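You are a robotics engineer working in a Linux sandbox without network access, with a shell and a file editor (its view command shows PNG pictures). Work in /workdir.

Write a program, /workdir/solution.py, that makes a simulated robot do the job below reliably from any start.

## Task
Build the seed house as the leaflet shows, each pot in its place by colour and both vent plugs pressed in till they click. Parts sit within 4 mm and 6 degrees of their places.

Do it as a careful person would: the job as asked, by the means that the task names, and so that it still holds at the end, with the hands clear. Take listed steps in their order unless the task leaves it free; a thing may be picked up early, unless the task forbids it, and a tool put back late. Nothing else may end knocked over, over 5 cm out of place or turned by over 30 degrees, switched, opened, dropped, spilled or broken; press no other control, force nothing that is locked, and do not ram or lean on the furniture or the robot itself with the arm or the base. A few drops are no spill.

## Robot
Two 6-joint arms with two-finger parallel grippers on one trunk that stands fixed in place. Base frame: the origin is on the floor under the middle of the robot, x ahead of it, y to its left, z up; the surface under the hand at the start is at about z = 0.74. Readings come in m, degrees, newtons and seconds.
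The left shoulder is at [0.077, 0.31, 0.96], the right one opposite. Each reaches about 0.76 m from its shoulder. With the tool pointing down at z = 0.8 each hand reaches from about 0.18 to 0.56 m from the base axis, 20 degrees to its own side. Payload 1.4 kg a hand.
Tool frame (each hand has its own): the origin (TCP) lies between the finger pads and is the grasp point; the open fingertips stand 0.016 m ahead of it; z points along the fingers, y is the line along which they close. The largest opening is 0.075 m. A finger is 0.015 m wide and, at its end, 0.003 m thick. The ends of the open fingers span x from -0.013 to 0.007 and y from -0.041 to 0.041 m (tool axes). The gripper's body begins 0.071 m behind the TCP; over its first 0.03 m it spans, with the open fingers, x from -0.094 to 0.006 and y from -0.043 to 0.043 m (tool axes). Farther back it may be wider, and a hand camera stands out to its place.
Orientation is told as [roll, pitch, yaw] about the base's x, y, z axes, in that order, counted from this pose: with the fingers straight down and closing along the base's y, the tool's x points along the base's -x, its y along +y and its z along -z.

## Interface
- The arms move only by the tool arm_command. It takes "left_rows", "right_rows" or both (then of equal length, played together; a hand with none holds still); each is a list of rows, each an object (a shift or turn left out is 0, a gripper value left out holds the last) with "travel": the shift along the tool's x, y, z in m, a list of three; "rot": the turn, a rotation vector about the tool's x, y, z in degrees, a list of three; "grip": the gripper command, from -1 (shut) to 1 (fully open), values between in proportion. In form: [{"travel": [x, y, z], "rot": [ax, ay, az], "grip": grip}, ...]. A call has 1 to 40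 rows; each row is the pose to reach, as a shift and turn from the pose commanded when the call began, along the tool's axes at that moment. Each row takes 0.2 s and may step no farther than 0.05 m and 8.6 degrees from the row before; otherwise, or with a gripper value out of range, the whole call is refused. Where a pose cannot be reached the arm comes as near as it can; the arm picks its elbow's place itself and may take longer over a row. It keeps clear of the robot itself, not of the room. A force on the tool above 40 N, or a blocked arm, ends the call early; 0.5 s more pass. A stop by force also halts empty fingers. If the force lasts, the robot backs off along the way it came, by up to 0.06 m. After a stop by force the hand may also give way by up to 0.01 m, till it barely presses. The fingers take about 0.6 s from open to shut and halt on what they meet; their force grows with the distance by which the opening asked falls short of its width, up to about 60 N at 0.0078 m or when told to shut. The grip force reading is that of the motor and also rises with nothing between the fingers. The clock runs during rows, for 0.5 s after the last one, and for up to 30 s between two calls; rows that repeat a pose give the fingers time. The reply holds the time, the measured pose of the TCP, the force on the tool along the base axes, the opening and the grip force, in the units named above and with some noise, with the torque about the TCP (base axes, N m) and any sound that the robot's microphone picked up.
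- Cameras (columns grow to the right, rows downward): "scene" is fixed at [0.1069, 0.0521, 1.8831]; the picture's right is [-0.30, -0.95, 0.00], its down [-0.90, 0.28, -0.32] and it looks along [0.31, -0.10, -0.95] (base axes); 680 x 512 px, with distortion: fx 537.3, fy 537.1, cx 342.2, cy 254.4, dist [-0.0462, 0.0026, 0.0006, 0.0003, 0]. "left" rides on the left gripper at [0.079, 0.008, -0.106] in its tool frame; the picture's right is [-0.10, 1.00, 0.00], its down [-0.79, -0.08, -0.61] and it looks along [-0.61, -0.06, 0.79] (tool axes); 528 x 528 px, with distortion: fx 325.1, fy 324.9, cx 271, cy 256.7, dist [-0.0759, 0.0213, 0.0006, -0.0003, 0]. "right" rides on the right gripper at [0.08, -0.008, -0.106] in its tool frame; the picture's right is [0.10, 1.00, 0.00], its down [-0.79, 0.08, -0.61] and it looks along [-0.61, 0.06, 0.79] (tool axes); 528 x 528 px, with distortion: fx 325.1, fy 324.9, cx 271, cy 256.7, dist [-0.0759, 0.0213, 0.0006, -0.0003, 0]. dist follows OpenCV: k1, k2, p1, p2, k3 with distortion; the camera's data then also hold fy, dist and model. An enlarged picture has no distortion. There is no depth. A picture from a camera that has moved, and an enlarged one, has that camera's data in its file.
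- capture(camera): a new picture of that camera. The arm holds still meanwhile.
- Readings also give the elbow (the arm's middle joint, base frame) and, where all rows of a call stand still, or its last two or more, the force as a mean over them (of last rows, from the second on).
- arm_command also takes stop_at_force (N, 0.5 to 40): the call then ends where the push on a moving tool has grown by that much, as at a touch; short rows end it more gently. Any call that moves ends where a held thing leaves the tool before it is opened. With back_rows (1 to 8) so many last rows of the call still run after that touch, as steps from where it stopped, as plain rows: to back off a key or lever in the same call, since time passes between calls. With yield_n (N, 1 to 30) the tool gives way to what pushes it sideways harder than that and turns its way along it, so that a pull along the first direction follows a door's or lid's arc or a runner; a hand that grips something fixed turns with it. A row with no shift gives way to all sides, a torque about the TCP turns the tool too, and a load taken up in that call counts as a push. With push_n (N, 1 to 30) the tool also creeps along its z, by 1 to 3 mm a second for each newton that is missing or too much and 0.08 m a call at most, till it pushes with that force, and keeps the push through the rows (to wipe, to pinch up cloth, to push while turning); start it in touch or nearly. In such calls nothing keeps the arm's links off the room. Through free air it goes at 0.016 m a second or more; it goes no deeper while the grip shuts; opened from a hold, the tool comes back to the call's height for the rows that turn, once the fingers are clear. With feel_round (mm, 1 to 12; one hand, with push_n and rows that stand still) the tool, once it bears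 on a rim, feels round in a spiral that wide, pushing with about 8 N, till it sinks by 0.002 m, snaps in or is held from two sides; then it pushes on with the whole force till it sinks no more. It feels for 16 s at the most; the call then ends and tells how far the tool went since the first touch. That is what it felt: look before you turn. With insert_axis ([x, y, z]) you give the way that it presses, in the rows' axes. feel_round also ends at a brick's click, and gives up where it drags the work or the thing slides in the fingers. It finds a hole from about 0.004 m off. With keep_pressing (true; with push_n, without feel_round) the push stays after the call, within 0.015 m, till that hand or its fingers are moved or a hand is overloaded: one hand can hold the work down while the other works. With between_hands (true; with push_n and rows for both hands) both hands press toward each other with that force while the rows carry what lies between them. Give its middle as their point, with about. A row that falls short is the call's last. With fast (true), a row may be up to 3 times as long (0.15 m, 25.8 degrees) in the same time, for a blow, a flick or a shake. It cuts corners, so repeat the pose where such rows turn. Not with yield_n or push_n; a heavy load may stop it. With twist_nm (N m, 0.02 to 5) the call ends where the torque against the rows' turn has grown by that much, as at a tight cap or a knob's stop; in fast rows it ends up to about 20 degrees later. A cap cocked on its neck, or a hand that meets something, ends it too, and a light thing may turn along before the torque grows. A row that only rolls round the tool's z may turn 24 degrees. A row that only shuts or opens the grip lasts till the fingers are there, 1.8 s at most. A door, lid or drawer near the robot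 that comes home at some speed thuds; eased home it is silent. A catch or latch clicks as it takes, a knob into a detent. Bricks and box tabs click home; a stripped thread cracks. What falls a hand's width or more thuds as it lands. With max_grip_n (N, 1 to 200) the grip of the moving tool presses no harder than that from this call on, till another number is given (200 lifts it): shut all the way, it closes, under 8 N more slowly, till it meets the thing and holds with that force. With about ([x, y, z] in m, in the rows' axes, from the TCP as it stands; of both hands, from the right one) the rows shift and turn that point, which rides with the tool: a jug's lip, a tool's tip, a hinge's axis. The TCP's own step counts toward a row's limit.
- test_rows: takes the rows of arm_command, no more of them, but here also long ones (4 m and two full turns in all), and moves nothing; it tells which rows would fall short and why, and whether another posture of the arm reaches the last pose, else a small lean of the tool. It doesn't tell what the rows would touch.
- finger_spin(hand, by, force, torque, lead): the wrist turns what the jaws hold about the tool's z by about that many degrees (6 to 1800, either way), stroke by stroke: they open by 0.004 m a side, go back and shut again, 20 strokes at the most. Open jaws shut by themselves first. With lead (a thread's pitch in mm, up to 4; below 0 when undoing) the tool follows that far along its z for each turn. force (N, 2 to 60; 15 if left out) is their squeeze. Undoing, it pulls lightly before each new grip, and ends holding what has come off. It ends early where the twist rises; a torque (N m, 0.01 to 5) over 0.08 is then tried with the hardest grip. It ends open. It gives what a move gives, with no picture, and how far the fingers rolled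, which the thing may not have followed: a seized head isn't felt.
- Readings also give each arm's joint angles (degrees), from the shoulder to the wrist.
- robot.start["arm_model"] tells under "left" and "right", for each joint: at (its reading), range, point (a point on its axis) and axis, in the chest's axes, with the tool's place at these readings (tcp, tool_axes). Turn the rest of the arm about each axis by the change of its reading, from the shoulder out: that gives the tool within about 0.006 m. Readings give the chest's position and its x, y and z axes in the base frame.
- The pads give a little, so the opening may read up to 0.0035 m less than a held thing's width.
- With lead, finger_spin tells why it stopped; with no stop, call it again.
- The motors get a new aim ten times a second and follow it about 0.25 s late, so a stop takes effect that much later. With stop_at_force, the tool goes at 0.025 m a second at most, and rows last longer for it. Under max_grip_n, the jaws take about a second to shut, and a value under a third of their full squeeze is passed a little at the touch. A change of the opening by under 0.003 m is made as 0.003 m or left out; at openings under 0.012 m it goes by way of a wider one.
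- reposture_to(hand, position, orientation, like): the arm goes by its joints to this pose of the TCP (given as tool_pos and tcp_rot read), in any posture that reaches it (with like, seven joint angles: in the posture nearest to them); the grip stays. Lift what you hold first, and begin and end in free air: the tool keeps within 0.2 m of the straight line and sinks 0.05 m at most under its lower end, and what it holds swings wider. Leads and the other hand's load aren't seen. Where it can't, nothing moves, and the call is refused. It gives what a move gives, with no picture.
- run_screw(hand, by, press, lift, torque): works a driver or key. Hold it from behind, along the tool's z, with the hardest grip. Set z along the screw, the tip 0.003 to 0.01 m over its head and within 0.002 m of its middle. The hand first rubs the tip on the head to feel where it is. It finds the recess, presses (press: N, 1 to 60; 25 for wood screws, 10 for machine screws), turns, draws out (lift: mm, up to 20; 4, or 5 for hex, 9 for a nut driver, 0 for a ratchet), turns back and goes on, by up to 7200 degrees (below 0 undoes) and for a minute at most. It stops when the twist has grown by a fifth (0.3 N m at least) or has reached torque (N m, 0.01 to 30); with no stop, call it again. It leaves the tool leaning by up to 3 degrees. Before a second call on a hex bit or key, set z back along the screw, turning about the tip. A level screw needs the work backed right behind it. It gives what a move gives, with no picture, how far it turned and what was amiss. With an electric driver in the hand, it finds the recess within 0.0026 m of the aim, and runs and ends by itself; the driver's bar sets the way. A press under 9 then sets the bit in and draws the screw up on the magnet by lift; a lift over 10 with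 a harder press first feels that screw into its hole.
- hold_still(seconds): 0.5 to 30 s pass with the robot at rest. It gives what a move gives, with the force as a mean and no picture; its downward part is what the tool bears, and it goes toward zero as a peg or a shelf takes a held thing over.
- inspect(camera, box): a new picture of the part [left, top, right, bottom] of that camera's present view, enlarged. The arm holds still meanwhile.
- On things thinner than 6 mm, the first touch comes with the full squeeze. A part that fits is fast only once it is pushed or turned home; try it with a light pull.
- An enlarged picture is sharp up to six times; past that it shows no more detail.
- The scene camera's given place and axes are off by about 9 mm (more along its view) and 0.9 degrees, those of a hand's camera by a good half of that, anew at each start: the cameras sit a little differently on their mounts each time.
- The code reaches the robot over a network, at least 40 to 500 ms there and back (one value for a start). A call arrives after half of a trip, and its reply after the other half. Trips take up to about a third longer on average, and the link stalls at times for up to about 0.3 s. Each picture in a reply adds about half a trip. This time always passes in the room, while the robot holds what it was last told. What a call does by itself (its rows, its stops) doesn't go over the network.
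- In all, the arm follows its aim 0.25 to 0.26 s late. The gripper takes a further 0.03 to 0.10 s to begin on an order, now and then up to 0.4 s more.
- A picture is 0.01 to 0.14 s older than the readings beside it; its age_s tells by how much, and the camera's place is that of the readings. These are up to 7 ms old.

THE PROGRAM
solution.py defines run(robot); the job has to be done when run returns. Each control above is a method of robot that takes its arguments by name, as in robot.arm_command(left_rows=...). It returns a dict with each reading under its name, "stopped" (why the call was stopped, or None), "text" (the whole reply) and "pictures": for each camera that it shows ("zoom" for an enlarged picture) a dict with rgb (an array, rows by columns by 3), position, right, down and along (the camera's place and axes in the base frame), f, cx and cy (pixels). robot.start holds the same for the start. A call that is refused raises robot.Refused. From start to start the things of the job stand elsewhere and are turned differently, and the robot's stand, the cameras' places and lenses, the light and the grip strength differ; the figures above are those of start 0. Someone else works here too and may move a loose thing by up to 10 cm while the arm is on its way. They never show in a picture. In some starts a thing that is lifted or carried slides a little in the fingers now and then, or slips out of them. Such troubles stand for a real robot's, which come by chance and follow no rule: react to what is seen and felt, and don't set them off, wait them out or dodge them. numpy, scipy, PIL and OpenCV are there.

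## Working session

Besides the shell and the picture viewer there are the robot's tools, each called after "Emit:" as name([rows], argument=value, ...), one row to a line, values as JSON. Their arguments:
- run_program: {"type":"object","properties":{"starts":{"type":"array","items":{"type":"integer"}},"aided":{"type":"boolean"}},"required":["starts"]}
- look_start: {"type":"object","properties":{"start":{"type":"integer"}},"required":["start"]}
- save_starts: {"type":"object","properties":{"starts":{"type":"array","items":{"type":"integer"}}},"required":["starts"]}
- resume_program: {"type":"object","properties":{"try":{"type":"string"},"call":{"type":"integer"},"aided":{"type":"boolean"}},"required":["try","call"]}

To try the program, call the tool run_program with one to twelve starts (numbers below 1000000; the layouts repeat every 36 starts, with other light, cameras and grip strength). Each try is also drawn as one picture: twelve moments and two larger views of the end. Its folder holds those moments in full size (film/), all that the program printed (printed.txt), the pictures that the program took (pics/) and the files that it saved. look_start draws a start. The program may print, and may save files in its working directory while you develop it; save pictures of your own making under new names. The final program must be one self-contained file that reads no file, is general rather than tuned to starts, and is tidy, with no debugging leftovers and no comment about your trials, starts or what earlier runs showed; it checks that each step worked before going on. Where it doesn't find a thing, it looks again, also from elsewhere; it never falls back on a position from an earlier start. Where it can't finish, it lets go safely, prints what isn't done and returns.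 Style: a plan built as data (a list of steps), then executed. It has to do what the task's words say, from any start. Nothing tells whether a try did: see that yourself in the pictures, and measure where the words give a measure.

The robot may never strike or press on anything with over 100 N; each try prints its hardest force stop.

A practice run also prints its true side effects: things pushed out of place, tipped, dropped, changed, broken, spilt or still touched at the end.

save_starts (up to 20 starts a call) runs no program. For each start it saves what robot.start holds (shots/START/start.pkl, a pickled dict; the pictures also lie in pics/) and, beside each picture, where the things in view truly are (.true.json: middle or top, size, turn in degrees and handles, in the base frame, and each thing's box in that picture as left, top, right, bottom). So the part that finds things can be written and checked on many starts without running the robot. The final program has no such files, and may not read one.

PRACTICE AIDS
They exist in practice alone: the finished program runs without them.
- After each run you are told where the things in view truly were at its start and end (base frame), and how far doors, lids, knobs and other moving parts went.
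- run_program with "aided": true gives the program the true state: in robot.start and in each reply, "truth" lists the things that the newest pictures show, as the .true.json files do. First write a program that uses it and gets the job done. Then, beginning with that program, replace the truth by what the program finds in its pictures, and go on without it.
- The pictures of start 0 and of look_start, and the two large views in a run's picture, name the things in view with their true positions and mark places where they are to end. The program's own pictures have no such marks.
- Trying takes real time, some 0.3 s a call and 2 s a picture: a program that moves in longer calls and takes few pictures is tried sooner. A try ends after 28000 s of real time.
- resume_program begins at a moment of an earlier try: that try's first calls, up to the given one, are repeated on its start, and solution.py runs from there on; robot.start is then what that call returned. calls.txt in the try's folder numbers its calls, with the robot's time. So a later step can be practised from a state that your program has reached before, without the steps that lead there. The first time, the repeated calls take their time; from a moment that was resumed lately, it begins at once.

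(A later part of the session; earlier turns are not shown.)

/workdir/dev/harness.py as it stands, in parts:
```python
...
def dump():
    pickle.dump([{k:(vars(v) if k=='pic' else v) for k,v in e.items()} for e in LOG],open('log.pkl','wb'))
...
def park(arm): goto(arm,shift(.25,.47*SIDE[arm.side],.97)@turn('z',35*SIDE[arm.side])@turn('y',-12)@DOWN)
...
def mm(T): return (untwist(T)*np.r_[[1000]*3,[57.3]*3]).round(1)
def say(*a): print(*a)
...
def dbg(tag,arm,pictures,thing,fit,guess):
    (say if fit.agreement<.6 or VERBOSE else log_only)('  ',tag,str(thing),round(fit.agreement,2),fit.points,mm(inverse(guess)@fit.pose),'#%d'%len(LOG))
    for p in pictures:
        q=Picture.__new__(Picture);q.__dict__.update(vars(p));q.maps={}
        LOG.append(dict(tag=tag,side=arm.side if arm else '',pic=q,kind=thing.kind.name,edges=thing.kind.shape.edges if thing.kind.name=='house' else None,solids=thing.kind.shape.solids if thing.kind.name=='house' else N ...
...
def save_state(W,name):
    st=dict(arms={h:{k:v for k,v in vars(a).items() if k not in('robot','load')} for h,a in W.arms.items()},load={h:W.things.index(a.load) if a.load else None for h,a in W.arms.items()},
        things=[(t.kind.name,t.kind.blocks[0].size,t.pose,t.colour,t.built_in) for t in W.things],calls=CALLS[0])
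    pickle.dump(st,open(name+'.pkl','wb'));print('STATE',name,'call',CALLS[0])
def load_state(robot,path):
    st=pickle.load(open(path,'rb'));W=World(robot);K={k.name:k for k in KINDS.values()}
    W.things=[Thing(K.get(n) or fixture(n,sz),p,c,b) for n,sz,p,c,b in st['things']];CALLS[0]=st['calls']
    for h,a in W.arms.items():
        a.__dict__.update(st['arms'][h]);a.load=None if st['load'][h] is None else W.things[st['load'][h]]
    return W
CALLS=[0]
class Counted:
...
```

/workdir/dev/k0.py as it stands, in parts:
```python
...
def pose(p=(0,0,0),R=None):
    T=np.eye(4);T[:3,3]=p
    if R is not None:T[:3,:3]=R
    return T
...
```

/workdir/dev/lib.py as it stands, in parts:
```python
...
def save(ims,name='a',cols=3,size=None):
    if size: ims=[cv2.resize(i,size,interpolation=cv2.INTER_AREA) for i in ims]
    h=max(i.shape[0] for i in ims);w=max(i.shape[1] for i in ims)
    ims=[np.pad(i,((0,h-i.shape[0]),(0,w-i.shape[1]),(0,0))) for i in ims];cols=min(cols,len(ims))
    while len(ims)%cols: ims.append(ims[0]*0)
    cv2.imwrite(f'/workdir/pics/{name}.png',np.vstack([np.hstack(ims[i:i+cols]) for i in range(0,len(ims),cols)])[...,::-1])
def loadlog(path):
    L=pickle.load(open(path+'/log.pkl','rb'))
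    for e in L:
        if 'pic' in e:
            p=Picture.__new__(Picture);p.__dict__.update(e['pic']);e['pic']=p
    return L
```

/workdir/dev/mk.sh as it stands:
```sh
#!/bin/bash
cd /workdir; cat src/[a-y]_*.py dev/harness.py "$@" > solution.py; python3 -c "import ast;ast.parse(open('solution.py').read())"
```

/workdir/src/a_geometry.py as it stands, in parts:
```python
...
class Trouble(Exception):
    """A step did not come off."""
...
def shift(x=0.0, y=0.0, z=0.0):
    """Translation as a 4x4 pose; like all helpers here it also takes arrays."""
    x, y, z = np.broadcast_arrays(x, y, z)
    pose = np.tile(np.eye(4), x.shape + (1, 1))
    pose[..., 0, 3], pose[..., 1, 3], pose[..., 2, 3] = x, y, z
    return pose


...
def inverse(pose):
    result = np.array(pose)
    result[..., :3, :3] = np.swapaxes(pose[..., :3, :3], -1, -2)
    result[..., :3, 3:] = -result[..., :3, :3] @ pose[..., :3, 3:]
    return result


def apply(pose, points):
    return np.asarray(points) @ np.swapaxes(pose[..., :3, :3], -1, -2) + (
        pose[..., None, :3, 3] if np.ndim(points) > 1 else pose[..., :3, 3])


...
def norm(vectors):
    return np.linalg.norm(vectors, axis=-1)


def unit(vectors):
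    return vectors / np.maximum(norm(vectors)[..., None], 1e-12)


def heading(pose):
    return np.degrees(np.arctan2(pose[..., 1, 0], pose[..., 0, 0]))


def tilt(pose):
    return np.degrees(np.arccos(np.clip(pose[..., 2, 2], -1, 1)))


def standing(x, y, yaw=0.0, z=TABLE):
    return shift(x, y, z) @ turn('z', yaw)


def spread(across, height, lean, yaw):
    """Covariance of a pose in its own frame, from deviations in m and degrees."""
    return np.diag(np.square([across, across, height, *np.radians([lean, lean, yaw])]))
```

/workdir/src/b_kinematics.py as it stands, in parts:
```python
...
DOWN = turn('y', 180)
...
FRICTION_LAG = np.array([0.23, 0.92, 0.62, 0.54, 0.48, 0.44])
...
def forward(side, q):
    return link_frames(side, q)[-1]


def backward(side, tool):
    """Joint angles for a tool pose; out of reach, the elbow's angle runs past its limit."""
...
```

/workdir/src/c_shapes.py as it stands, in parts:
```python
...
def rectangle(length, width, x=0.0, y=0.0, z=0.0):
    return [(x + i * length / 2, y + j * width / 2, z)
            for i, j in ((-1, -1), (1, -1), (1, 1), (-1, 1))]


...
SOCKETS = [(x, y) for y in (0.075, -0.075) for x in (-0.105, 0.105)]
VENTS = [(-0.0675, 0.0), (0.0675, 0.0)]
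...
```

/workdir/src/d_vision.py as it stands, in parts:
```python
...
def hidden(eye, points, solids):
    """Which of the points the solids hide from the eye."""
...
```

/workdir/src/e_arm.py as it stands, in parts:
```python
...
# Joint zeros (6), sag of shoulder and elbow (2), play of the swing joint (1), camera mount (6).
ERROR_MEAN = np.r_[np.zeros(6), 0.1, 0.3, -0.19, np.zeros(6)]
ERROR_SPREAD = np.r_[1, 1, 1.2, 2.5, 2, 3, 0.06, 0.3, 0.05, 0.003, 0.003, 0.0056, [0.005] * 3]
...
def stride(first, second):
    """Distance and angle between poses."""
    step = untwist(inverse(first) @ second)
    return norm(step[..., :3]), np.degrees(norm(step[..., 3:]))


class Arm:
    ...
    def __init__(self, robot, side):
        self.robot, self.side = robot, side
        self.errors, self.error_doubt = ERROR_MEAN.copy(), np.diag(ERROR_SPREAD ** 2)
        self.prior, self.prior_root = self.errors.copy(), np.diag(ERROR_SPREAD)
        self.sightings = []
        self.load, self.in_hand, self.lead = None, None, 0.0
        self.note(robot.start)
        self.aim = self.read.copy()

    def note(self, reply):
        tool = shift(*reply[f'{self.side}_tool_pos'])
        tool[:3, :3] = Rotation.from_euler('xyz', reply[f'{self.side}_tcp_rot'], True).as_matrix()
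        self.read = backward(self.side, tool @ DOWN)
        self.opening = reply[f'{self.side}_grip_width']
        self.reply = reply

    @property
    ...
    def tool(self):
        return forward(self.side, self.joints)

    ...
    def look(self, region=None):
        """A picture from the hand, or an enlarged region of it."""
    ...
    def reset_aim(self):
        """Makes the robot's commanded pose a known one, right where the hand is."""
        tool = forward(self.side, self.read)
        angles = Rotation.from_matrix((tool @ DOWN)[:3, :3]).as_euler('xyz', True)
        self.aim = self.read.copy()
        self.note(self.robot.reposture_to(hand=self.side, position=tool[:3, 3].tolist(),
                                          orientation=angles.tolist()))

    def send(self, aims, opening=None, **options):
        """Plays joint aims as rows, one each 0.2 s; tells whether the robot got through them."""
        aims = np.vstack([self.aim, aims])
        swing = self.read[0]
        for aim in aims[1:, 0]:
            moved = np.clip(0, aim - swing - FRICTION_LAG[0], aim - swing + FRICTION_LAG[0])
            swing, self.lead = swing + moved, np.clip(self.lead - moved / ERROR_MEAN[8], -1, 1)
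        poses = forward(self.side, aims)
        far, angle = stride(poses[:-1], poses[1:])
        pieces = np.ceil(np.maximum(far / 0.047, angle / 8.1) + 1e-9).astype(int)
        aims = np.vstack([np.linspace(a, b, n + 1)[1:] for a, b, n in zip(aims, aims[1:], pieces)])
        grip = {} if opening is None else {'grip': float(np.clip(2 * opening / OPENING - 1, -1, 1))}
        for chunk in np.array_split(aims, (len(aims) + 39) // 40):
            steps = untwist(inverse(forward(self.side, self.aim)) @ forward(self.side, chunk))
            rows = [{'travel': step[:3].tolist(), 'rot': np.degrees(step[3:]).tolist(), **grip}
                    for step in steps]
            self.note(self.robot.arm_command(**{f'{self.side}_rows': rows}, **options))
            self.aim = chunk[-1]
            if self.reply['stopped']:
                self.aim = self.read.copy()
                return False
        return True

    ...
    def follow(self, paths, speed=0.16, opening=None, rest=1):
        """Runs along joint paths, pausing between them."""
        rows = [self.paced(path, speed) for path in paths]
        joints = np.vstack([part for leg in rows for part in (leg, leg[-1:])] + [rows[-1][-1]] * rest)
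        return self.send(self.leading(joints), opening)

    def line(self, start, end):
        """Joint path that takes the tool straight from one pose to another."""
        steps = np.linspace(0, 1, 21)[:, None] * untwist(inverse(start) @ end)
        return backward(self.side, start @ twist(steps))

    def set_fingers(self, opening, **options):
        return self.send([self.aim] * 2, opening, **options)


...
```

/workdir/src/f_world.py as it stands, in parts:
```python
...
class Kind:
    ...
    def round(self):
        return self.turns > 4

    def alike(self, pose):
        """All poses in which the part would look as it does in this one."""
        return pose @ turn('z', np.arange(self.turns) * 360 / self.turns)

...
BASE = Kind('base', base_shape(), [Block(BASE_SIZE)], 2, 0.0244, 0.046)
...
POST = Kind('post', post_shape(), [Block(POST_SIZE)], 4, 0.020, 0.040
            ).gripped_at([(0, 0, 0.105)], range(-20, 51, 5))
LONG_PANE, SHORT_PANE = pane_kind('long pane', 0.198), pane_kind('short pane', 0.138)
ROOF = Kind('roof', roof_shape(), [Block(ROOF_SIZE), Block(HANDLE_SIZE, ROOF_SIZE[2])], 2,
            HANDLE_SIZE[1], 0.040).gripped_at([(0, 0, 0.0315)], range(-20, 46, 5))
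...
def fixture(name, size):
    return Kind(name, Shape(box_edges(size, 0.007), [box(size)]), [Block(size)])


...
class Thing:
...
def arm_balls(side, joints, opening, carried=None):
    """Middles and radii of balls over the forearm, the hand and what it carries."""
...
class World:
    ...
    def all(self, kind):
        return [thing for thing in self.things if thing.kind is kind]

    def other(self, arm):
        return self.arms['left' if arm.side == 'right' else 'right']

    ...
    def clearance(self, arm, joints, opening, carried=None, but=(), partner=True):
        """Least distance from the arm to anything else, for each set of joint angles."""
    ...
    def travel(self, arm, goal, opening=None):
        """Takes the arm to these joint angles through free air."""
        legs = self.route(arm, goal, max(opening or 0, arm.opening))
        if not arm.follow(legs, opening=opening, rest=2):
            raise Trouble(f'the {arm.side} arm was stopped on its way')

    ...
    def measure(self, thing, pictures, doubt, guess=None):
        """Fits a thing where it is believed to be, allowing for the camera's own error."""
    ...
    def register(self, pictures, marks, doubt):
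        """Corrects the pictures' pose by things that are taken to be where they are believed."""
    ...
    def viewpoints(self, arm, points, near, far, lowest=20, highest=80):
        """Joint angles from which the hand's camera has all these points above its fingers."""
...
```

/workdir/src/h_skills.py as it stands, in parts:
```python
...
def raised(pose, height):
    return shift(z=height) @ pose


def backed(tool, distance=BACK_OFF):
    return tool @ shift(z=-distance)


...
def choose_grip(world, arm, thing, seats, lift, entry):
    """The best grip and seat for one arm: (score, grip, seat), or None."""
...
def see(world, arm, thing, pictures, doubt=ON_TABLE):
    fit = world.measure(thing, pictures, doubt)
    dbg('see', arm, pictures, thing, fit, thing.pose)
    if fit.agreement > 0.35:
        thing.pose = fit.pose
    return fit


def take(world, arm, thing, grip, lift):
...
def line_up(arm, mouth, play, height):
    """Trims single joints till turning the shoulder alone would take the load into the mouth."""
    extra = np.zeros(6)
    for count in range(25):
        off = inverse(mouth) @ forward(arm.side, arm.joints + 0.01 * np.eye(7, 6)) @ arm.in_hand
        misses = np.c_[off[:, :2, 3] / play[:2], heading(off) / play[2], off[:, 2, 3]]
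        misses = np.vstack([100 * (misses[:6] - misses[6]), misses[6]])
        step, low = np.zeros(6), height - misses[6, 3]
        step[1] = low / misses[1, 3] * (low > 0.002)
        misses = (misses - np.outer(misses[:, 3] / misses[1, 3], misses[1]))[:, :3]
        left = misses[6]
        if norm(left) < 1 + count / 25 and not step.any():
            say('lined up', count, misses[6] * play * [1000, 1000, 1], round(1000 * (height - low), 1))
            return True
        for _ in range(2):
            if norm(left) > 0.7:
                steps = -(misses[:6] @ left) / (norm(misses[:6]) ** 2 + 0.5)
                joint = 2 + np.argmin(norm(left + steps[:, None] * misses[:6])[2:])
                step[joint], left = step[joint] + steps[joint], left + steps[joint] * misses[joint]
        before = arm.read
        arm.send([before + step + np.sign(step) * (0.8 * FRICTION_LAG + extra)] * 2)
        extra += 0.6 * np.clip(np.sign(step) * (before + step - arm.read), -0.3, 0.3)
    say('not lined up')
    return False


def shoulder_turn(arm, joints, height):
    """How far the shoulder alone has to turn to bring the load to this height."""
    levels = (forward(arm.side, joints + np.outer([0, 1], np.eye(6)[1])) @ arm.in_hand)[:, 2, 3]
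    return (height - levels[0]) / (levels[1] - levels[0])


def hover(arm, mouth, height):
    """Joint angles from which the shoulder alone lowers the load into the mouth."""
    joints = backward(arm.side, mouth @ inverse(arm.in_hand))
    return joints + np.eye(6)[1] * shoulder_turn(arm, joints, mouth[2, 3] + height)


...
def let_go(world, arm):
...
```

```bash
cd /workdir && python3 - <<'E'
import re
p='src/e_arm.py';s=open(p).read()
old=s[s.index("        swing = self.read[0]\n"):s.index("        poses = forward(self.side, aims)\n        far, angle = stride(poses[:-1], poses[1:])\n        pieces")]
s=s.replace(old,"        swing = self.read[0]\n")
s=s.replace("""                self.aim = self.read.copy()
                return False
        return True

    def paced""","""                self.aim = self.read.copy()
                return False
        if np.abs(aims[:, 0] - swing).max() > 2 * FRICTION_LAG[0]:
            self.lead = np.clip((self.aim[0] - self.read[0]) / 0.15, -1, 1)
        else:
            self.lead = np.clip(self.lead - (self.read[0] - swing) / ERROR_MEAN[8], -1, 1)
        return True

    def paced""")
s=s.replace("0.1, 0.3, -0.19,","0.1, 0.3, -0.16,")
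open(p,'w').write(s)
E
cat > dev/x8.py <<'E'
def watch(W,arm,points,normal,worker_path):
    worker=W.other(arm);Q=np.vstack([W.viewpoints(arm,points,.2,.42,20,75) for _ in range(4)])
    eyes=(forward(arm.side,Q)@arm.mount)[:,:3,3];d=points.mean(0)-eyes
    sc=-norm(d)*10-abs(abs(unit(d)@normal)-.3)*8-np.abs(Q-arm.joints).max(1)/300
    mid,rad=arm_balls(worker.side,worker_path,worker.opening);mid=mid[:,rad>0].reshape(-1,3);rad=np.tile(rad[rad>0],len(worker_path))
    solids=worker.solids();why=[0,0,0]
    for i in np.argsort(-sc):
        if hidden(eyes[i],points,solids).any(): why[1]+=1;continue
        m,r=arm_balls(arm.side,Q[i],arm.opening)
        if (norm(m[r>0,None]-mid)-r[r>0,None]-rad).min()<.045: why[0]+=1;continue
        if W.clearance(arm,Q[i],arm.opening)<.025: why[2]+=1;continue
        print('watch',len(Q),why,eyes[i],Q[i],round(unit(d[i])@normal,2));return Q[i]
    print('no watch',len(Q),why)
def mouth_miss(arm,mouth):
    q=arm.joints+np.eye(6)[1]*shoulder_turn(arm,arm.joints,mouth[2,3]);off=inverse(mouth)@forward(arm.side,q)@arm.in_hand
    return np.r_[off[:2,3],heading(off)]
def dip(arm,height,bias,rows):
    angles=shoulder_turn(arm,arm.joints,height)*np.array(rows)
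    arm.send(arm.read+np.outer(angles+FRICTION_LAG[1],np.eye(6)[1])+bias)
def pane_transfer(W,arm,thing,local,B):
    entry=.1027;other=W.other(arm)
    best=choose_grip(W,arm,thing,thing.kind.alike(B.pose@local),.045,entry)
    if best is None: print('no grip',thing,thing.pose[:3,3]);return False
    score,grip,seat=best
    print('==',arm.side,thing,'score',round(score,1),'lean',tilt(grip@DOWN).round(),grip[:3,3],'call',CALLS[0])
    kind=thing.kind
    W.travel(arm,backward(arm.side,backed(thing.pose@grip)),kind.opening)
    see(W,arm,thing,W.look(arm));tool=thing.pose@grip
    arm.follow([arm.line(arm.tool,backed(tool,.03)),arm.line(backed(tool,.03),tool)],.05)
    arm.set_fingers(0);arm.load,arm.in_hand=thing,inverse(arm.tool)@thing.pose
    arm.in_hand[1,3]=0
    arm.follow([arm.line(arm.tool,raised(arm.tool,.045))],.06,rest=2)
    W.travel(arm,backward(arm.side,raised(seat,entry+.015)@inverse(arm.in_hand)));print('q',arm.read)
    L=kind.blocks[0].size[0]/2;corners=apply(seat,[(-L,0,entry),(L,0,entry)])
    W.travel(other,watch(W,other,corners,seat[:3,1],backward(arm.side,np.array([raised(seat,z)@inverse(arm.in_hand) for z in(0,.06,.12)]))))
    marks=[B]
    pair=[min(W.all(POST),key=lambda p:norm(p.pose[:2,3]-c[:2])) for c in corners]
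    def observe(doubt):
        ps=W.look(other,[c[None] for c in corners])
        ok=W.register(ps,marks,spread(.001,.0005,.1,.3))
        g=thing.pose;f=W.measure(thing,ps,doubt);dbg('held',arm,ps,thing,f,g)
        thing.pose=f.pose;arm.in_hand=inverse(arm.tool)@f.pose
        res=[]
        for p,x,z in zip(pair,(-L,L),ps[1:]):
            f=W.measure(p,[ps[0],z],spread(.0004,.0002,1.2,1),nominal[id(p)]);dbg('post',arm,[z],p,f,p.pose);p.pose=f.pose
            res.append((apply(thing.pose,[x,0,0])-apply(f.pose,[0,0,.125]))@seat[:3,:3]*1000)
        return np.array(res),mm(inverse(g)@thing.pose)[:3]
    doubt=spread(.004,.002,1.5,1.5);nominal={id(p):p.pose for p in pair};dips=0;dipped=False
    def mouth_():
        t=[apply(inverse(seat)@p.pose,[0,0,.125]) for p in pair];d=t[1]-t[0]
        return seat@standing(*(t[0]+t[1])[:2]/2,np.degrees(np.arctan2(d[1],d[0])),entry-.001)
    for attempt in range(24):
        c,new=observe(doubt);doubt=spread(.001,.001,.5,.5);mouth=mouth_();miss=mouth_miss(arm,mouth)*[1000,1000,1]
        inside=(abs(c[:,0])<8.8).all() and (abs(c[:,1])<1.5).all() and (c[:,2]<-3).all()
        print(attempt,c.ravel().round(1),'surprise',new,'miss',miss.round(1),('IN' if inside else 'OUT') if dipped else '')
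        if inside and dips>=4: break
        if dipped or c[:,2].min()<.5:
            arm.follow([np.linspace(arm.joints,hover(arm,mouth,.010),5)],.04);line_up(arm,mouth,np.array([.003,.001,.5]),.007);dipped=False
        elif abs(miss[0])<2 and abs(miss[1])+abs(miss[2])*L*17.5<.9 and c[:,2].max()<13:
            q=arm.read.copy();dip(arm,mouth[2,3]-.006,np.array([0,0,-.2,0,0,0]),[1,1]);print('   dip',arm.read-q);dipped=True;dips+=1
        else: line_up(arm,mouth,np.array([.002,.0005,.3]),.006)
    else: raise Trouble('no')
    arm.follow([arm.line(arm.tool,raised(seat,-.001)@inverse(arm.in_hand))],.04)
    say('seated',mm(inverse(seat)@arm.tool@arm.in_hand),arm.reply[f'{arm.side}_force'],(arm.aim-arm.read).round(1))
    let_go(W,arm);thing.pose=seat;park(other)
def run(robot):
    robot=Counted(robot)
    try:
        W=load_state(robot,'/workdir/runs/013_start0/s.pkl');L,R=W.arms['left'],W.arms['right'];B=W.all(BASE)[0]
        for a in(L,R): a.errors[8]*=.84
        for p in W.all(POST): p.pose=min((B.pose@shift(*s,.0057) for s in SOCKETS),key=lambda T:norm(T[:3,3]-p.pose[:3,3]))
        lp,sp=W.all(LONG_PANE),W.all(SHORT_PANE)
        W.things.append(Thing(fixture('rack',(.11,.17,.03)),standing(.433,-.24,-5)))
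        pane_transfer(W,R,lp[0],standing(0,-.075,0,.028),B)
        pane_transfer(W,R,lp[1],standing(0,.075,0,.028),B);park(R);save_state(W,'s1')
        pane_transfer(W,R,sp[0],standing(-.105,0,90,.028),B)
        pane_transfer(W,R,sp[1],standing(.105,0,90,.028),B)
        park(R);save_state(W,'s')
    finally: dump()
E
sed -i "s/say('lined up', count/log_only('lined up', count/" src/h_skills.py; dev/mk.sh dev/x8.py
```

```text
(no output)
```

Emit:
resume_program(try="013_start0", call=168)

```text
start 0: the program crashed; ended at 470 s after 85 calls; force stops 0; side effects: sh pane0 is still touched; picture: runs/022_start0/film.png
truly, at the start (base frame, m): seed house base middle [0.5, -0.016, 0.754], turned 17.0 degrees; seedling pot middle [0.279, 0.008, 0.763], turned 113.0 degrees; seedling pot middle [0.476, 0.172, 0.763], turned -38.0 degrees; seedling pot middle [0.371, 0.35, 0.763], turned 139.0 degrees; seedling pot middle [0.503, 0.279, 0.763], turned 78.0 degrees; seedling pot middle [0.402, 0.271, 0.763], turned -133.0 degrees; seedling pot middle [0.312, 0.174, 0.763], turned 158.0 degrees; corner post middle [0.447, -0.399, 0.808], turned -92.0 degrees; corner post middle [0.499, -0.402, 0.808], turned -92.0 degrees; corner post middle [0.395, -0.397, 0.808], turned -92.0 degrees; corner post middle [0.343, -0.395, 0.808], turned -92.0 degrees; long pane middle [0.436, -0.294, 0.796], turned -5.0 degrees; long pane middle [0.439, -0.258, 0.796], turned -5.0 degrees; short pane middle [0.442, -0.223, 0.796], turned -5.0 degrees; short pane middle [0.445, -0.187, 0.796], turned -5.0 degrees; seed house roof middle [0.544, 0.467, 0.758], turned -71.0 degrees
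truly, at the end (base frame, m): seed house base middle [0.426, -0.016, 0.754], turned 2.0 degrees; seedling pot middle [0.279, 0.008, 0.763], turned 113.0 degrees; seedling pot middle [0.49, -0.044, 0.773], turned -58.0 degrees; seedling pot middle [0.371, 0.35, 0.763], turned 139.0 degrees; seedling pot middle [0.503, 0.279, 0.763], turned 78.0 degrees; seedling pot middle [0.425, 0.017, 0.773], turned 163.0 degrees; corner post middle [0.528, 0.063, 0.808], turned -88.0 degrees; corner post middle [0.533, -0.087, 0.808], turned -88.0 degrees; corner post middle [0.318, 0.055, 0.808], turned 2.0 degrees; corner post middle [0.324, -0.094, 0.808], turned -89.0 degrees; long pane middle [0.43, -0.089, 0.934], turned 2.0 degrees; long pane middle [0.439, -0.258, 0.796], turned -5.0 degrees; short pane middle [0.442, -0.223, 0.796], turned -5.0 degrees; short pane middle [0.445, -0.187, 0.796], turned -5.0 degrees; seed house roof middle [0.544, 0.467, 0.758], turned -71.0 degrees; vent plug middle [0.582, 0.169, 0.752], turned -175.0 degrees
9] surprise [-2.3  1.9 -0.5] miss [-6.6 -0.5 -0.2] 
1 [ 7.4  1.2 13.6 -4.1  1.  16.3] surprise [ 0.1  0.3 -0. ] miss [-1.3 -0.5 -0. ] 
2 [ 7.4  1.2 13.5 -3.9  1.1 16.3] surprise [-0.1  0.   0. ] miss [-1.2 -0.4 -0. ] 
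3 [ 7.4  1.3 13.1 -4.2  1.5 15.7] surprise [-0.1  0.2 -0.5] miss [-1.2 -0.2  0.1] 
4 [ 7.4  1.5 13.4 -4.   1.4 16.2] surprise [0.3 0.1 0.4] miss [-1.2 -0.1 -0. ] 
5 [ 7.4  2.  14.2 -4.8  1.9 17.1] surprise [-0.2  0.2  1. ] miss [-1.8  0.2 -0. ] 
6 [ 8.8  1.7 14.  -3.4  1.3 17.8] surprise [-0.3 -0.3  0.2] miss [-0.4 -0.2 -0.1] 
7 [ 8.8  1.4 13.3 -2.5  0.9 17. ] surprise [ 0.1 -0.  -1. ] miss [ 0.2 -0.5 -0.1] 
8 [ 8.8  1.4 13.3 -3.3  1.4 16.8] surprise [-0.1 -0.1  0.1] miss [-0.2 -0.2  0. ] 
9 [ 8.7  1.7 13.9 -3.5  1.4 17.6] surprise [-0.3  0.1  0.8] miss [-0.5 -0.2 -0.1] 
10 [ 8.7  1.5 13.5 -3.4  1.3 16.9] surprise [ 0.2 -0.2 -0.6] miss [-0.4 -0.2 -0. ] 
11 [ 8.8  1.3 13.7 -3.5  1.3 17.3] surprise [ 0.1 -0.   0.3] miss [-0.4 -0.4  0. ] 
12 [ 8.7  1.2 12.9 -2.7  1.  16.3] surprise [ 0.1  0.1 -1.1] miss [ 0.1 -0.4 -0.1] 
13 [ 8.6  1.2 12.9 -2.6  0.9 16.5] surprise [0.1 0.  0.1] miss [ 0.1 -0.5 -0.1] 
14 [ 8.6  1.3 13.  -2.8  1.  16.6] surprise [-0.1  0.   0.2] miss [-0.  -0.4 -0.1] 
15 [ 8.6  1.7 13.8 -3.7  1.4 17.4] surprise [-0.3  0.1  1. ] miss [-0.7 -0.1 -0.1] 
16 [ 8.6  1.8 13.9 -4.   1.6 17.4] surprise [-0.5  0.   0.2] miss [-0.8 -0.  -0. ] 
17 [ 8.5  1.3 14.1 -3.6  1.2 18. ] surprise [0.4 0.2 0.3] miss [-0.7 -0.5 -0. ] 
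18 [ 8.5  1.4 13.6 -3.7  1.4 17.4] surprise [ 0.  -0.2 -0.5] miss [-0.7 -0.3  0. ] 
19 [ 8.5  1.4 13.  -3.3  1.2 16.7] surprise [-0.1  0.  -0.8] miss [-0.3 -0.3 -0. ] 
20 [ 8.5  1.5 13.3 -4.   1.7 16.7] surprise [-0.4 -0.1  0.4] miss [-0.7 -0.   0. ] 
21 [ 8.6  1.1 13.  -3.9  1.6 16.4] surprise [ 0.3 -0.2 -0.3] miss [-0.6 -0.2  0.1] 
22 [ 8.5  1.1 12.3 -3.1  1.2 15.6] surprise [ 0.3  0.1 -1. ] miss [-0.1 -0.4  0. ] 
23 [ 8.5  1.1 12.4 -2.8  1.  15.8] surprise [0.1 0.  0.1] miss [ 0.  -0.4 -0. ] 
Traceback (most recent call last):
  File "solution.py", line 1303, in run
    pane_transfer(W,R,lp[0],standing(0,-.075,0,.028),B)
    ~~~~~~~~~~~~~^^^^^^^^^^^^^^^^^^^^^^^^^^^^^^^^^^^^^^
  File "solution.py", line 1291, in pane_transfer
    else: raise Trouble('no')
          ^^^^^^^^^^^^^^^^^^^
<run_path>.Trouble: no
```

```bash
cd /workdir && sed -i "s/step\[1\] = low \/ misses\[1, 3\] \* (low > 0.002)/step[1] = low \/ misses[1, 3] * (abs(low + 0.0005) > 0.002)/" src/h_skills.py && sed -i "s/if dipped or c\[:,2\].min()<.5:/if dipped or attempt==0 or c[:,2].min()<.5:/" dev/x8.py && grep -n "low >\|abs(low" src/h_skills.py; dev/mk.sh dev/x8.py
```

```text
99:        step[1] = low / misses[1, 3] * (abs(low + 0.0005) > 0.002)
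```

Emit:
resume_program(try="013_start0", call=168)

```text
start 0: the program crashed; ended at 1769 s after 1034 calls; force stops 0; side effects: sh pane3 is still touched; picture: runs/023_start0/film.png
truly, at the start (base frame, m): seed house base middle [0.5, -0.016, 0.754], turned 17.0 degrees; seedling pot middle [0.279, 0.008, 0.763], turned 113.0 degrees; seedling pot middle [0.476, 0.172, 0.763], turned -38.0 degrees; seedling pot middle [0.371, 0.35, 0.763], turned 139.0 degrees; seedling pot middle [0.503, 0.279, 0.763], turned 78.0 degrees; seedling pot middle [0.402, 0.271, 0.763], turned -133.0 degrees; seedling pot middle [0.312, 0.174, 0.763], turned 158.0 degrees; corner post middle [0.447, -0.399, 0.808], turned -92.0 degrees; corner post middle [0.499, -0.402, 0.808], turned -92.0 degrees; corner post middle [0.395, -0.397, 0.808], turned -92.0 degrees; corner post middle [0.343, -0.395, 0.808], turned -92.0 degrees; long pane middle [0.436, -0.294, 0.796], turned -5.0 degrees; long pane middle [0.439, -0.258, 0.796], turned -5.0 degrees; short pane middle [0.442, -0.223, 0.796], turned -5.0 degrees; short pane middle [0.445, -0.187, 0.796], turned -5.0 degrees; seed house roof middle [0.544, 0.467, 0.758], turned -71.0 degrees
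truly, at the end (base frame, m): seed house base middle [0.426, -0.016, 0.754], turned 2.0 degrees; seedling pot middle [0.279, 0.008, 0.763], turned 113.0 degrees; seedling pot middle [0.491, -0.044, 0.773], turned -58.0 degrees; seedling pot middle [0.371, 0.35, 0.763], turned 139.0 degrees; seedling pot middle [0.503, 0.279, 0.763], turned 78.0 degrees; seedling pot middle [0.402, 0.271, 0.763], turned -133.0 degrees; seedling pot middle [0.425, 0.017, 0.773], turned 163.0 degrees; corner post middle [0.528, 0.063, 0.808], turned -88.0 degrees; corner post middle [0.534, -0.087, 0.808], turned -88.0 degrees; corner post middle [0.319, 0.055, 0.808], turned 2.0 degrees; corner post middle [0.324, -0.095, 0.808], turned -88.0 degrees; long pane middle [0.428, -0.091, 0.818], turned 2.0 degrees; long pane middle [0.424, 0.059, 0.818], turned 2.0 degrees; short pane middle [0.322, -0.021, 0.818], turned 92.0 degrees; short pane middle [0.538, 0.01, 0.946], turned 92.0 degrees; seed house roof middle [0.544, 0.467, 0.758], turned -71.0 degrees
0.  0.  0.  0.] #516
   held short pane 0.36 345 [ 0.  -2.1  1.3 -0.2  0.2 -0.6] #519
15 [ -5.5  17.1  16.  -18.5  15.4  -4.2] surprise [ 0.  -2.1  1.3] miss [-12.4  17.3  -0.6] 
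not lined up
   register house 0.0 0 [-0. -0.  0.  0.  0.  0.] #524
   held short pane 0.39 327 [-0.1  0.2 -0.7 -0.4 -0.4 -0. ] #527
16 [ -1.7  15.5   9.2 -13.2  16.4  -5.2] surprise [-0.1  0.2 -0.7] miss [-7.7 16.5  0.4] 
not lined up
   register house 0.0 0 [-0. -0.  0.  0.  0.  0.] #532
   held short pane 0.43 324 [-0.3  0.9 -0.2  0.6 -0.2  0.4] #535
17 [  1.5  15.3   8.3 -10.5  16.6  -3.2] surprise [-0.3  0.9 -0.2] miss [-4.8 16.5  0.6] 
not lined up
   register house 0.0 0 [-0. -0.  0.  0.  0.  0.] #540
   held short pane 0.42 362 [-0.3  1.  -1.6  0.6 -0.2 -0.1] #543
18 [ 8.1 11.   6.5 -4.9 12.2 -5.5] surprise [-0.3  1.  -1.6] miss [ 1.5 11.8  0.5] 
not lined up
   register house 0.0 0 [-0. -0.  0.  0.  0.  0.] #548
   held short pane 0.41 323 [-1.   0.8  0.6 -0.2 -0.8  0.2] #551
19 [ -0.4  16.1   8.8 -12.7  16.8  -2.9] surprise [-1.   0.8  0.6] miss [-6.8 17.   0.3] 
not lined up
   register house 0.0 0 [-0. -0.  0.  0.  0.  0.] #556
   held short pane 0.42 297 [-0.9  0.1  3.6 -0.2 -0.2  0.4] #559
20 [  0.6  15.4   9.6 -12.5  16.2  -2.4] surprise [-0.9  0.1  3.6] miss [-6.2 16.4  0.4] 
not lined up
   register house 0.0 0 [-0. -0.  0.  0.  0.  0.] #564
   held short pane 0.42 326 [-0.3  1.4  0.2  0.6 -0.4  0.2] #567
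21 [  0.7  15.2   7.6 -12.1  14.8  -5.7] surprise [-0.3  1.4  0.2] miss [-5.8 15.2 -0.1] 
not lined up
   register house 0.0 0 [-0. -0.  0.  0.  0.  0.] #572
   held short pane 0.47 285 [-0.5  1.9  0.1  0.2 -0.2  0.4] #575
22 [  0.6  14.7   5.3 -11.1  16.1  -5.6] surprise [-0.5  1.9  0.1] miss [-5.3 15.5  0.6] 
not lined up
   register house 0.0 0 [-0. -0.  0.  0.  0.  0.] #580
   held short pane 0.5 289 [ 0.8 -0.  -2.3  0.5 -0.8 -0.1] #583
23 [ 3.8 15.6  5.4 -9.5 15.3 -5.3] surprise [ 0.8 -0.  -2.3] miss [-2.9 15.6 -0.1] 
not lined up
Traceback (most recent call last):
  File "solution.py", line 1306, in run
    pane_transfer(W,R,sp[1],standing(.105,0,90,.028),B)
    ~~~~~~~~~~~~~^^^^^^^^^^^^^^^^^^^^^^^^^^^^^^^^^^^^^^
  File "solution.py", line 1291, in pane_transfer
    else: raise Trouble('no')
          ^^^^^^^^^^^^^^^^^^^
<run_path>.Trouble: no
```

```bash
cd /workdir && grep -v "^   register\|^   held\|^   post" runs/023_start0/printed.txt | cut -c1-150 | head -125; grep -c . runs/023_start0/fits.txt; grep "lined up" runs/023_start0/fits.txt | awk '{printf "%s ",$3}'
```

```text
== right long pane score 14.1 lean 15.0 [0.   0.   0.09] call 168
q [30.78 28.2  70.41 65.54 -6.7  27.51]
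watch 960 [83, 10, 14] [0.29 0.02 1.11] [-28.76   8.84  99.22  46.19 -23.95 -86.36] -0.37
0 [  0.7   1.6  12.2 -11.8   0.4  10.1] surprise [-3.6  2.5 -0.1] miss [-8.  -0.2 -0.4] 
1 [ 7.   0.6  1.9 -5.4  0.   5.2] surprise [ 0.9 -0.4 -0.6] miss [-0.2 -0.2 -0.2] 
   dip [ 0.04  1.36  0.2  -0.1   0.01  0.06]
2 [ 4.8 -0.  -5.4 -6.8 -0.6 -6.2] surprise [0.9 0.1 0.7] miss [ 0.   0.2 -0.2] IN
3 [ 8.1  0.3  3.6 -4.2  0.7  8. ] surprise [-0.9  0.4  0.9] miss [ 0.5 -0.2  0.1] 
   dip [-0.1   2.24  0.07 -0.2   0.07 -0.08]
4 [ 10.1  -0.9  -8.8  -6.6  -0.6 -11.1] surprise [ 0.7 -0.4 -0. ] miss [3.7 0.2 0.1] OUT
5 [ 5.1  0.3  2.5 -6.8  0.1  5.8] surprise [-0.5 -0.2 -0.9] miss [-1.9 -0.4 -0.1] 
   dip [-0.12  1.75  0.18 -0.12  0.01 -0.04]
6 [ 4.9  0.3 -7.4 -8.3 -0.5 -9.2] surprise [1.1 0.3 0.1] miss [-0.2  0.7 -0.2] IN
7 [ 3.4 -0.5  5.5 -8.4  0.   8.1] surprise [-0.7 -0.2 -0.2] miss [-4.1 -1.1  0.2] 
8 [ 6.7 -0.   3.3 -4.3  0.4  7.8] surprise [ 0.   0.3 -0.6] miss [-0.1 -0.5  0.1] 
   dip [-0.03  2.11  0.28 -0.1   0.17 -0.08]
9 [  4.9   0.1  -8.6  -8.6  -0.2 -11.5] surprise [ 0.4 -0.2  0.5] miss [ 0.1  1.  -0.1] IN
seated [-1.7 -0.6  1.2 -0.2  0.5  0.1] [2.0, 0.7, 4.5] [ 0.   0.9  1.3 -1.6 -0.6  0.5]
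== right long pane score 12.3 lean 30.0 [0.   0.   0.09] call 225
q [ 49.47  42.74  48.3   64.4  -21.03  42.47]
watch 1350 [26, 4, 1] [0.2  0.13 0.97] [-12.47 -17.9  159.73  -9.18 -27.07 -74.01] -0.32
0 [  0.8   0.2  12.5 -11.9   0.9  12.1] surprise [-4.4  1.4  0.4] miss [-7.2 -1.2  0.2] 
1 [ 5.4  1.   1.9 -6.6 -0.4  4.8] surprise [ 0.5 -0.2 -1.4] miss [-1.2 -0.3 -0.4] 
2 [ 6.8  0.6  2.3 -6.1  1.   6.6] surprise [-1.   0.1  0.1] miss [-0.4 -0.   0.1] 
   dip [-0.09  1.08  0.27  0.03  0.11  0.06]
3 [ 4.2  0.1 -5.4 -8.5 -0.8 -4.7] surprise [ 1.3 -0.2  1.1] miss [-1.7  0.1 -0.2] IN
4 [ 5.5 -1.5  2.3 -7.4  0.2  5.6] surprise [-1.3  0.3 -0.8] miss [-1.7 -1.4  0.5] 
5 [ 5.3  1.1  3.6 -6.5  0.3  6.5] surprise [ 1.4 -0.3  0.5] miss [-1.4 -0.2 -0.2] 
   dip [ 0.01  1.54  0.23 -0.02  0.03  0.03]
6 [  4.1   0.2  -8.1 -10.4  -0.6  -9.7] surprise [0.4 0.3 0.4] miss [-2.2  0.9 -0.2] OUT
7 [ 5.  -1.5  2.7 -6.6 -1.4  4.2] surprise [-0.4 -0.5 -1.1] miss [-1.4 -2.1  0.1] 
8 [ 6.4  0.7  3.1 -5.   0.6  8.4] surprise [-0.3  0.4 -0.2] miss [-0.2 -0.3 -0. ] 
   dip [-0.04  1.62  0.04  0.01  0.13 -0.02]
9 [ 4.5  0.1 -7.6 -8.3 -0.5 -6. ] surprise [0.4 0.3 1.5] miss [-1.2  0.5 -0.2] IN
10 [ 7.7  0.3  3.7 -4.8  1.2  7.3] surprise [-1.1 -0.3 -0.6] miss [ 0.6 -0.2  0.3] 
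   dip [-0.05  1.72  0.21 -0.08  0.07 -0.07]
11 [  9.4  -1.6  -9.6  -8.   -0.6 -11.3] surprise [ 0.3  0.3 -0.4] miss [1.9 0.1 0.3] OUT
12 [ 8.3  0.2  4.4 -7.   0.1  8. ] surprise [ 0.1 -0.5 -0.5] miss [-0.3 -0.9  0. ] 
13 [ 4.3  1.1  2.5 -6.7  1.6  7.8] surprise [ 0.2  0.6 -0.5] miss [-2.   0.5  0.2] 
14 [ 4.6  0.6 -0.  -7.4  0.8  7.2] surprise [-1.  -0.   0.3] miss [-2.1  0.   0.1] 
15 [ 5.9  0.5  5.6 -7.7  1.3  9.5] surprise [-0.1 -0.   1.4] miss [-2.  -0.3  0.3] 
16 [ 6.4  0.4  0.4 -5.6  0.1  4.3] surprise [-0.  -0.1 -1.4] miss [-0.1 -0.2 -0.1] 
17 [ 5.3  0.   5.  -5.5 -0.2  7. ] surprise [ 1.4 -0.6  1.2] miss [-1.1 -1.1 -0.1] 
18 [ 5.   1.1  1.2 -6.5  1.7  3.3] surprise [-0.5  0.5 -1.3] miss [-1.2  0.9  0.2] 
19 [ 5.3  0.7  3.  -5.9  0.5  6.5] surprise [ 0.2 -0.3  0.2] miss [-1.1 -0.3 -0. ] 
   dip [ 0.07  0.84  0.37 -0.08  0.06  0.1 ]
20 [ 4.7 -0.3 -3.7 -8.1 -1.  -2.4] surprise [-0.1  0.1  1.3] miss [-1.5 -0.4 -0.1] OUT
21 [ 5.1 -0.5  3.4 -6.9 -0.5  5.5] surprise [-0.9 -0.2 -0.7] miss [-1.7 -1.3  0. ] 
22 [ 6.5  0.9  2.9 -6.8  1.2  8. ] surprise [0.5 0.3 0.2] miss [-1.   0.2  0.1] 
   dip [ 0.05  1.49  0.1   0.1  -0.05  0.05]
23 [ 4.3  0.  -7.8 -8.7 -0.7 -7. ] surprise [0.1 0.5 0.4] miss [-1.4  0.5 -0.2] IN
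seated [-2.9  0.1  1.5 -0.1  0.4  0.1] [1.4, 3.4, 4.4] [-0.4  1.1  1.  -1.5 -0.2  0.3]
STATE s1 call 417
== right short pane score 12.1 lean 10.0 [0.02 0.   0.09] call 417
q [ 52.28  27.32  71.45  70.59   6.67 -40.29]
watch 1928 [37, 18, 2] [0.37 0.15 1.01] [ -7.9   33.03 120.21  24.03 -71.71 -93.99] 0.27
0 [ 6.2  1.6 11.8 -6.9  1.8 11.4] surprise [-0.3 -1.7 -0.7] miss [-2.8  3.7  0.1] 
1 [ 9.3 -1.1  3.5 -4.1 -0.6  5.8] surprise [-0.1  0.1  0.1] miss [1.4 0.1 0.2] 
   dip [ 0.17  2.18 -0.01 -0.06 -0.02 -0.04]
2 [ 7.8  0.1 -8.2 -6.3 -0.  -9.7] surprise [ 0.4 -0.1 -0. ] miss [ 2.2 -1.2 -0. ] IN
3 [ 7.5 -0.5  4.  -5.1  0.1  6.6] surprise [ 0.1  0.5 -0.3] miss [-0.1  0.9  0.2] 
4 [ 6.5 -0.7  4.3 -6.1 -0.3  6.2] surprise [-0.2  0.1  0.5] miss [-1.1  0.6  0.1] 
   dip [ 0.01  2.45  0.17 -0.11  0.14  0.04]
5 [  7.9  -0.2  -9.3  -9.1   2.5 -11.8] surprise [ 0.2 -0.7  0.2] miss [ 1.2 -0.4  1. ] OUT
6 [ 5.7  1.5  5.9 -7.  -0.6  7.8] surprise [ 0.3  0.3 -0.5] miss [-2.2  1.8 -0.9] 
7 [ 7.3 -0.3  3.9 -6.3 -0.8  5.3] surprise [-0.6 -0.3  0.8] miss [-0.6  0.5 -0.2] 
   dip [-0.07  2.33 -0.13  0.1   0.07  0.  ]
8 [  8.1  -0.3  -8.   -8.8   1.4 -10.7] surprise [ 0.1 -0.3  0.1] miss [ 1.2 -0.7  0.6] OUT
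9 [ 5.8  1.   4.2 -6.8 -0.7  6.4] surprise [ 0.6  0.9 -0.9] miss [-1.8  1.3 -0.7] 
10 [ 6.4 -1.   4.1 -6.5 -1.1  6.6] surprise [-0.3 -0.5  0.2] miss [-1.4  0.1 -0.1] 
   dip [ 0.02  2.37  0.25 -0.17  0.07 -0.04]
11 [  8.3  -0.3  -9.   -9.6   1.6 -11. ] surprise [-0.1 -0.3  0.6] miss [ 1.1 -0.8  0.7] OUT
12 [ 6.6  0.1  3.  -7.  -1.1  4.7] surprise [ 0.1  0.1 -0.4] miss [-1.2  0.4 -0.5] 
13 [ 7.5 -1.   3.1 -6.3 -0.7  5.3] surprise [ 0.1  0.3 -0.1] miss [-0.5  0.1  0.1] 
   dip [-0.13  2.24 -0.04 -0.1   0.12 -0.04]
14 [  8.   -0.1  -8.5  -8.7   1.1 -10.1] surprise [-0.3 -0.5  0.5] miss [ 1.2 -0.8  0.4] IN
seated [ 0.2 -0.3  2.1  0.   0.2 -0.1] [0.8, 1.9, 4.5] [ 0.2  0.9  1.4 -1.4 -0.4  0.3]
== right short pane score 1.5 lean 45.0 [-0.02  0.    0.09] call 500
q [ 21.29  56.5   26.84  75.06  41.6  -64.44]
watch 1350 [0, 0, 0] [0.46 0.16 0.95] [-12.67  50.22  54.23  50.63 -54.19   6.7 ] -0.27
0 [ 6.9 11.9 10.2 -5.2 12.7  7. ] surprise [ 2.  18.  -2.7] miss [ 0.2 14.   0.4] 
not lined up
1 [ -5.3  14.6   3.5 -19.7  14.9  -2.7] surprise [-3.4  5.2 -2.8] miss [-12.6  15.    0.1] 
not lined up
2 [ -5.7  16.6   2.6 -17.2  14.9  -1.4] surprise [-0.3  1.8 -2.6] miss [-11.5  16.   -0.7] 
not lined up
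3 [ -4.6  16.2   2.  -16.6  14.4  -2.8] surprise [-1.5  1.6 -1.3] miss [-10.6  15.4  -0.7] 
not lined up
4 [ -2.2   3.3   4.1 -12.8   9.9  -1.5] surprise [ 3.3 -4.4  0.6] miss [-7.7  7.   2.7] 
not lined up
5 [ -1.1  12.5   5.3 -15.3  11.   -0.6] surprise [-0.8  2.2  0.9] miss [-8.4 12.2 -0.6] 
not lined up
6 [  1.4  14.7   3.6 -14.7  16.3  -1.8] surprise [-1.4  3.  -0.8] miss [-6.9 15.9  0.6] 
not lined up
7 [  4.8  15.8   2.4 -12.6  15.9  -2. ] surprise [ 0.9 -0.8 -1.5] miss [-4.1 16.2 -0. ] 
not lined up
8 [ -1.2  15.    4.6 -16.5  15.4  -2.1] surprise [-2.1  1.8 -1.3] miss [-9.1 15.6  0.1] 
not lined up
9 [ -9.3  13.2  -1.5 -20.   13.7  -5.8] surprise [-1.5  3.1 -2.4] miss [-14.6  12.9   0.2] 
not lined up
10 [ -6.4  16.    7.5 -18.7  16.    1. ] surprise [-2.5  3.   2.1] miss [-12.8  16.8   0. ] 
not lined up
11 [ 5.2  8.  -3.1 -8.2 10.1 -2.7] surprise [ 1.1  1.4 -3.8] miss [-1.4  8.8  0.8] 
not lined up
12 [ -3.5  15.7   7.6 -15.4  15.7  -3.9] surprise [-0.8  2.  -0.7] miss [-9.6 16.1  0. ] 
not lined up
13 [ -4.6  16.    8.8 -16.5  15.9  -3.5] surprise [-0.9  1.4  0.6] miss [-10.8  16.5  -0. ] 
not lined up
14 [ -2.3  15.4   7.4 -14.   16.8  -4.8] surprise [ 0.1  1.7 -2. ] miss [-8.3 16.4  0.6] 
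not lined up
15 [ -5.5  17.1  16.  -18.5  15.4  -4.2] surprise [ 0.  -2.1  1.3] miss [-12.4  17.3  -0.6] 
not lined up
16 [ -1.7  15.5   9.2 -13.2  16.4  -5.2] surprise [-0.1  0.2 -0.7] miss [-7.7 16.5  0.4] 
not lined up
17 [  1.5  15.3   8.3 -10.5  16.6  -3.2] surprise [-0.3  0.9 -0.2] miss [-4.8 16.5  0.6] 
not lined up
18 [ 8.1 11.   6.5 -4.9 12.2 -5.5] surprise [-0.3  1.  -1.6] miss [ 1.5 11.8  0.5] 
not lined up
19 [ -0.4  16.1   8.8 -12.7  16.8  -2.9] surprise [-1.   0.8  0.6] miss [-6.8 17.   0.3] 
not lined up
20 [  0.6  15.4   9.6 -12.5  16.2  -2.4] surprise [-0.9  0.1  3.6] miss [-6.2 16.4  0.4] 
not lined up
21 [  0.7  15.2   7.6 -12.1  14.8  -5.7] surprise [-0.3  1.4  0.2] miss [-5.8 15.2 -0.1] 
not lined up
22 [  0.6  14.7   5.3 -11.1  16.1  -5.6] surprise [-0.5  1.9  0.1] miss [-5.3 15.5  0.6] 
280
4 1 1 0 2 7 3 4 3 4 12 1 9 13 4 0 6 0 9 4 1 14 1 5 1 0 3 0 2 2 3 
```

```bash
cd /workdir && sed -n '495,503p' runs/023_start0/calls.txt; cat > dev/x9.py <<'E'
def run(robot):
    robot=Counted(robot)
    try:
        W=load_state(robot,'/workdir/runs/023_start0/s1.pkl');L,R=W.arms['left'],W.arms['right'];B=W.all(BASE)[0];CALLS[0]=500
        W.all(SHORT_PANE)[0].pose=B.pose@standing(-.105,0,90,.028)
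        for a in(L,R): a.note(robot.hold_still(seconds=.5));a.reset_aim()
        park(R)
        roof=W.all(ROOF)[0]
        best=choose_grip(W,L,roof,ROOF.alike(B.pose@shift(z=.126)),.03,.01);print(best[0],tilt(best[1]@DOWN))
        take(W,L,roof,best[1],.04);save_state(W,'r')
        rng=np.random.default_rng(0);q=rng.uniform([-50,-20,40,-40,-70,-110],[30,60,150,80,70,110],(200000,6));T=forward('left',q)@L.in_hand
        ok=(norm(T[:,:3,3]-[.42,.15,1.08])<.05)&(T[:,1,2]>.85);q=q[ok];q=q[np.argmin(abs(q-L.joints).max(1))];print(ok.sum(),q)
        W.travel(L,q);pose=L.tool@L.in_hand
        pts=apply(pose,rectangle(.238,.178));Q=np.vstack([W.viewpoints(R,pts,.28,.42,-10,40) for _ in range(6)]);eyes=(forward('right',Q)@R.mount)[:,:3,3]
        sc=unit(eyes-pose[:3,3])@-pose[:3,2];Q=Q[np.argsort(-sc)];print(len(Q),sc.max())
        q=next(q for q in Q if W.clearance(R,q,.075)>.03);W.travel(R,q)
        ps=W.look(R,[p[None] for p in apply(pose,[(x,y,0) for x,y in SOCKETS+VENTS])]);f=W.measure(roof,ps[:1],spread(.005,.005,2,2));dbg('under',R,ps,roof,f,roof.pose)
    finally: dump()
E
dev/mk.sh dev/x9.py
```

```text
495 806.8 s inspect
496 807.4 s inspect
497 812.0 s arm_command
498 813.9 s arm_command
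499 816.5 s arm_command
500 822.1 s arm_command
501 831.0 s arm_command
502 831.4 s capture
503 835.0 s arm_command
```

Emit:
resume_program(try="023_start0", call=500)

```text
start 0: the program ran to its end; ended at 866 s after 21 calls; force stops 0; side effects: sh roof is still touched; picture: runs/024_start0/film.png
truly, at the start (base frame, m): seed house base middle [0.5, -0.016, 0.754], turned 17.0 degrees; seedling pot middle [0.279, 0.008, 0.763], turned 113.0 degrees; seedling pot middle [0.476, 0.172, 0.763], turned -38.0 degrees; seedling pot middle [0.371, 0.35, 0.763], turned 139.0 degrees; seedling pot middle [0.503, 0.279, 0.763], turned 78.0 degrees; seedling pot middle [0.402, 0.271, 0.763], turned -133.0 degrees; seedling pot middle [0.312, 0.174, 0.763], turned 158.0 degrees; corner post middle [0.447, -0.399, 0.808], turned -92.0 degrees; corner post middle [0.499, -0.402, 0.808], turned -92.0 degrees; corner post middle [0.395, -0.397, 0.808], turned -92.0 degrees; corner post middle [0.343, -0.395, 0.808], turned -92.0 degrees; long pane middle [0.436, -0.294, 0.796], turned -5.0 degrees; long pane middle [0.439, -0.258, 0.796], turned -5.0 degrees; short pane middle [0.442, -0.223, 0.796], turned -5.0 degrees; short pane middle [0.445, -0.187, 0.796], turned -5.0 degrees; seed house roof middle [0.544, 0.467, 0.758], turned -71.0 degrees
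truly, at the end (base frame, m): seed house base middle [0.426, -0.016, 0.754], turned 2.0 degrees; seedling pot middle [0.279, 0.008, 0.763], turned 113.0 degrees; seedling pot middle [0.49, -0.044, 0.773], turned -58.0 degrees; seedling pot middle [0.371, 0.35, 0.763], turned 139.0 degrees; seedling pot middle [0.503, 0.279, 0.763], turned 78.0 degrees; seedling pot middle [0.402, 0.271, 0.763], turned -133.0 degrees; seedling pot middle [0.425, 0.017, 0.773], turned 163.0 degrees; corner post middle [0.528, 0.063, 0.808], turned -88.0 degrees; corner post middle [0.533, -0.086, 0.808], turned -88.0 degrees; corner post middle [0.319, 0.055, 0.808], turned 2.0 degrees; corner post middle [0.324, -0.095, 0.809], turned -88.0 degrees; long pane middle [0.428, -0.091, 0.818], turned 2.0 degrees; long pane middle [0.424, 0.059, 0.818], turned 2.0 degrees; short pane middle [0.322, -0.021, 0.818], turned 92.0 degrees; short pane middle [0.445, -0.187, 0.796], turned -5.0 degrees; seed house roof middle [0.429, 0.18, 1.034], turned -118.0 degrees
12.491218912474043 14.999999999999996
grip error [-0.1  1.9  0.3 -0.5 -0.4 -0.1]
width 0.0136 60.3
in hand [ 0.2  0.3  2.   0.1 -0.3 -0.1]
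STATE r call 512
69 [  6.29   4.64 105.68  48.2  -47.77 -87.83]
347 0.7999467947347944
```

```bash
cd /workdir && python3 - <<'E'
exec(open('/workdir/dev/lib.py').read())
L=[e for e in loadlog('runs/024_start0') if e['tag']=='under']
g=lambda im:((im/255.)**.55*255).astype(np.uint8)
save([g(e['pic'].rgb) for e in L[:6]],'a',3,(600,600));print([e['agreement'] for e in L],L[0]['pic'].rgb.shape,L[1]['pic'].rgb.shape)
E
```

```text
[np.float64(0.9586206896551724), np.float64(0.9586206896551724), np.float64(0.9586206896551724), np.float64(0.9586206896551724), np.float64(0.9586206896551724), np.float64(0.9586206896551724), np.float64(0.9586206896551724)] (528, 528, 3) (528, 528, 3)
```

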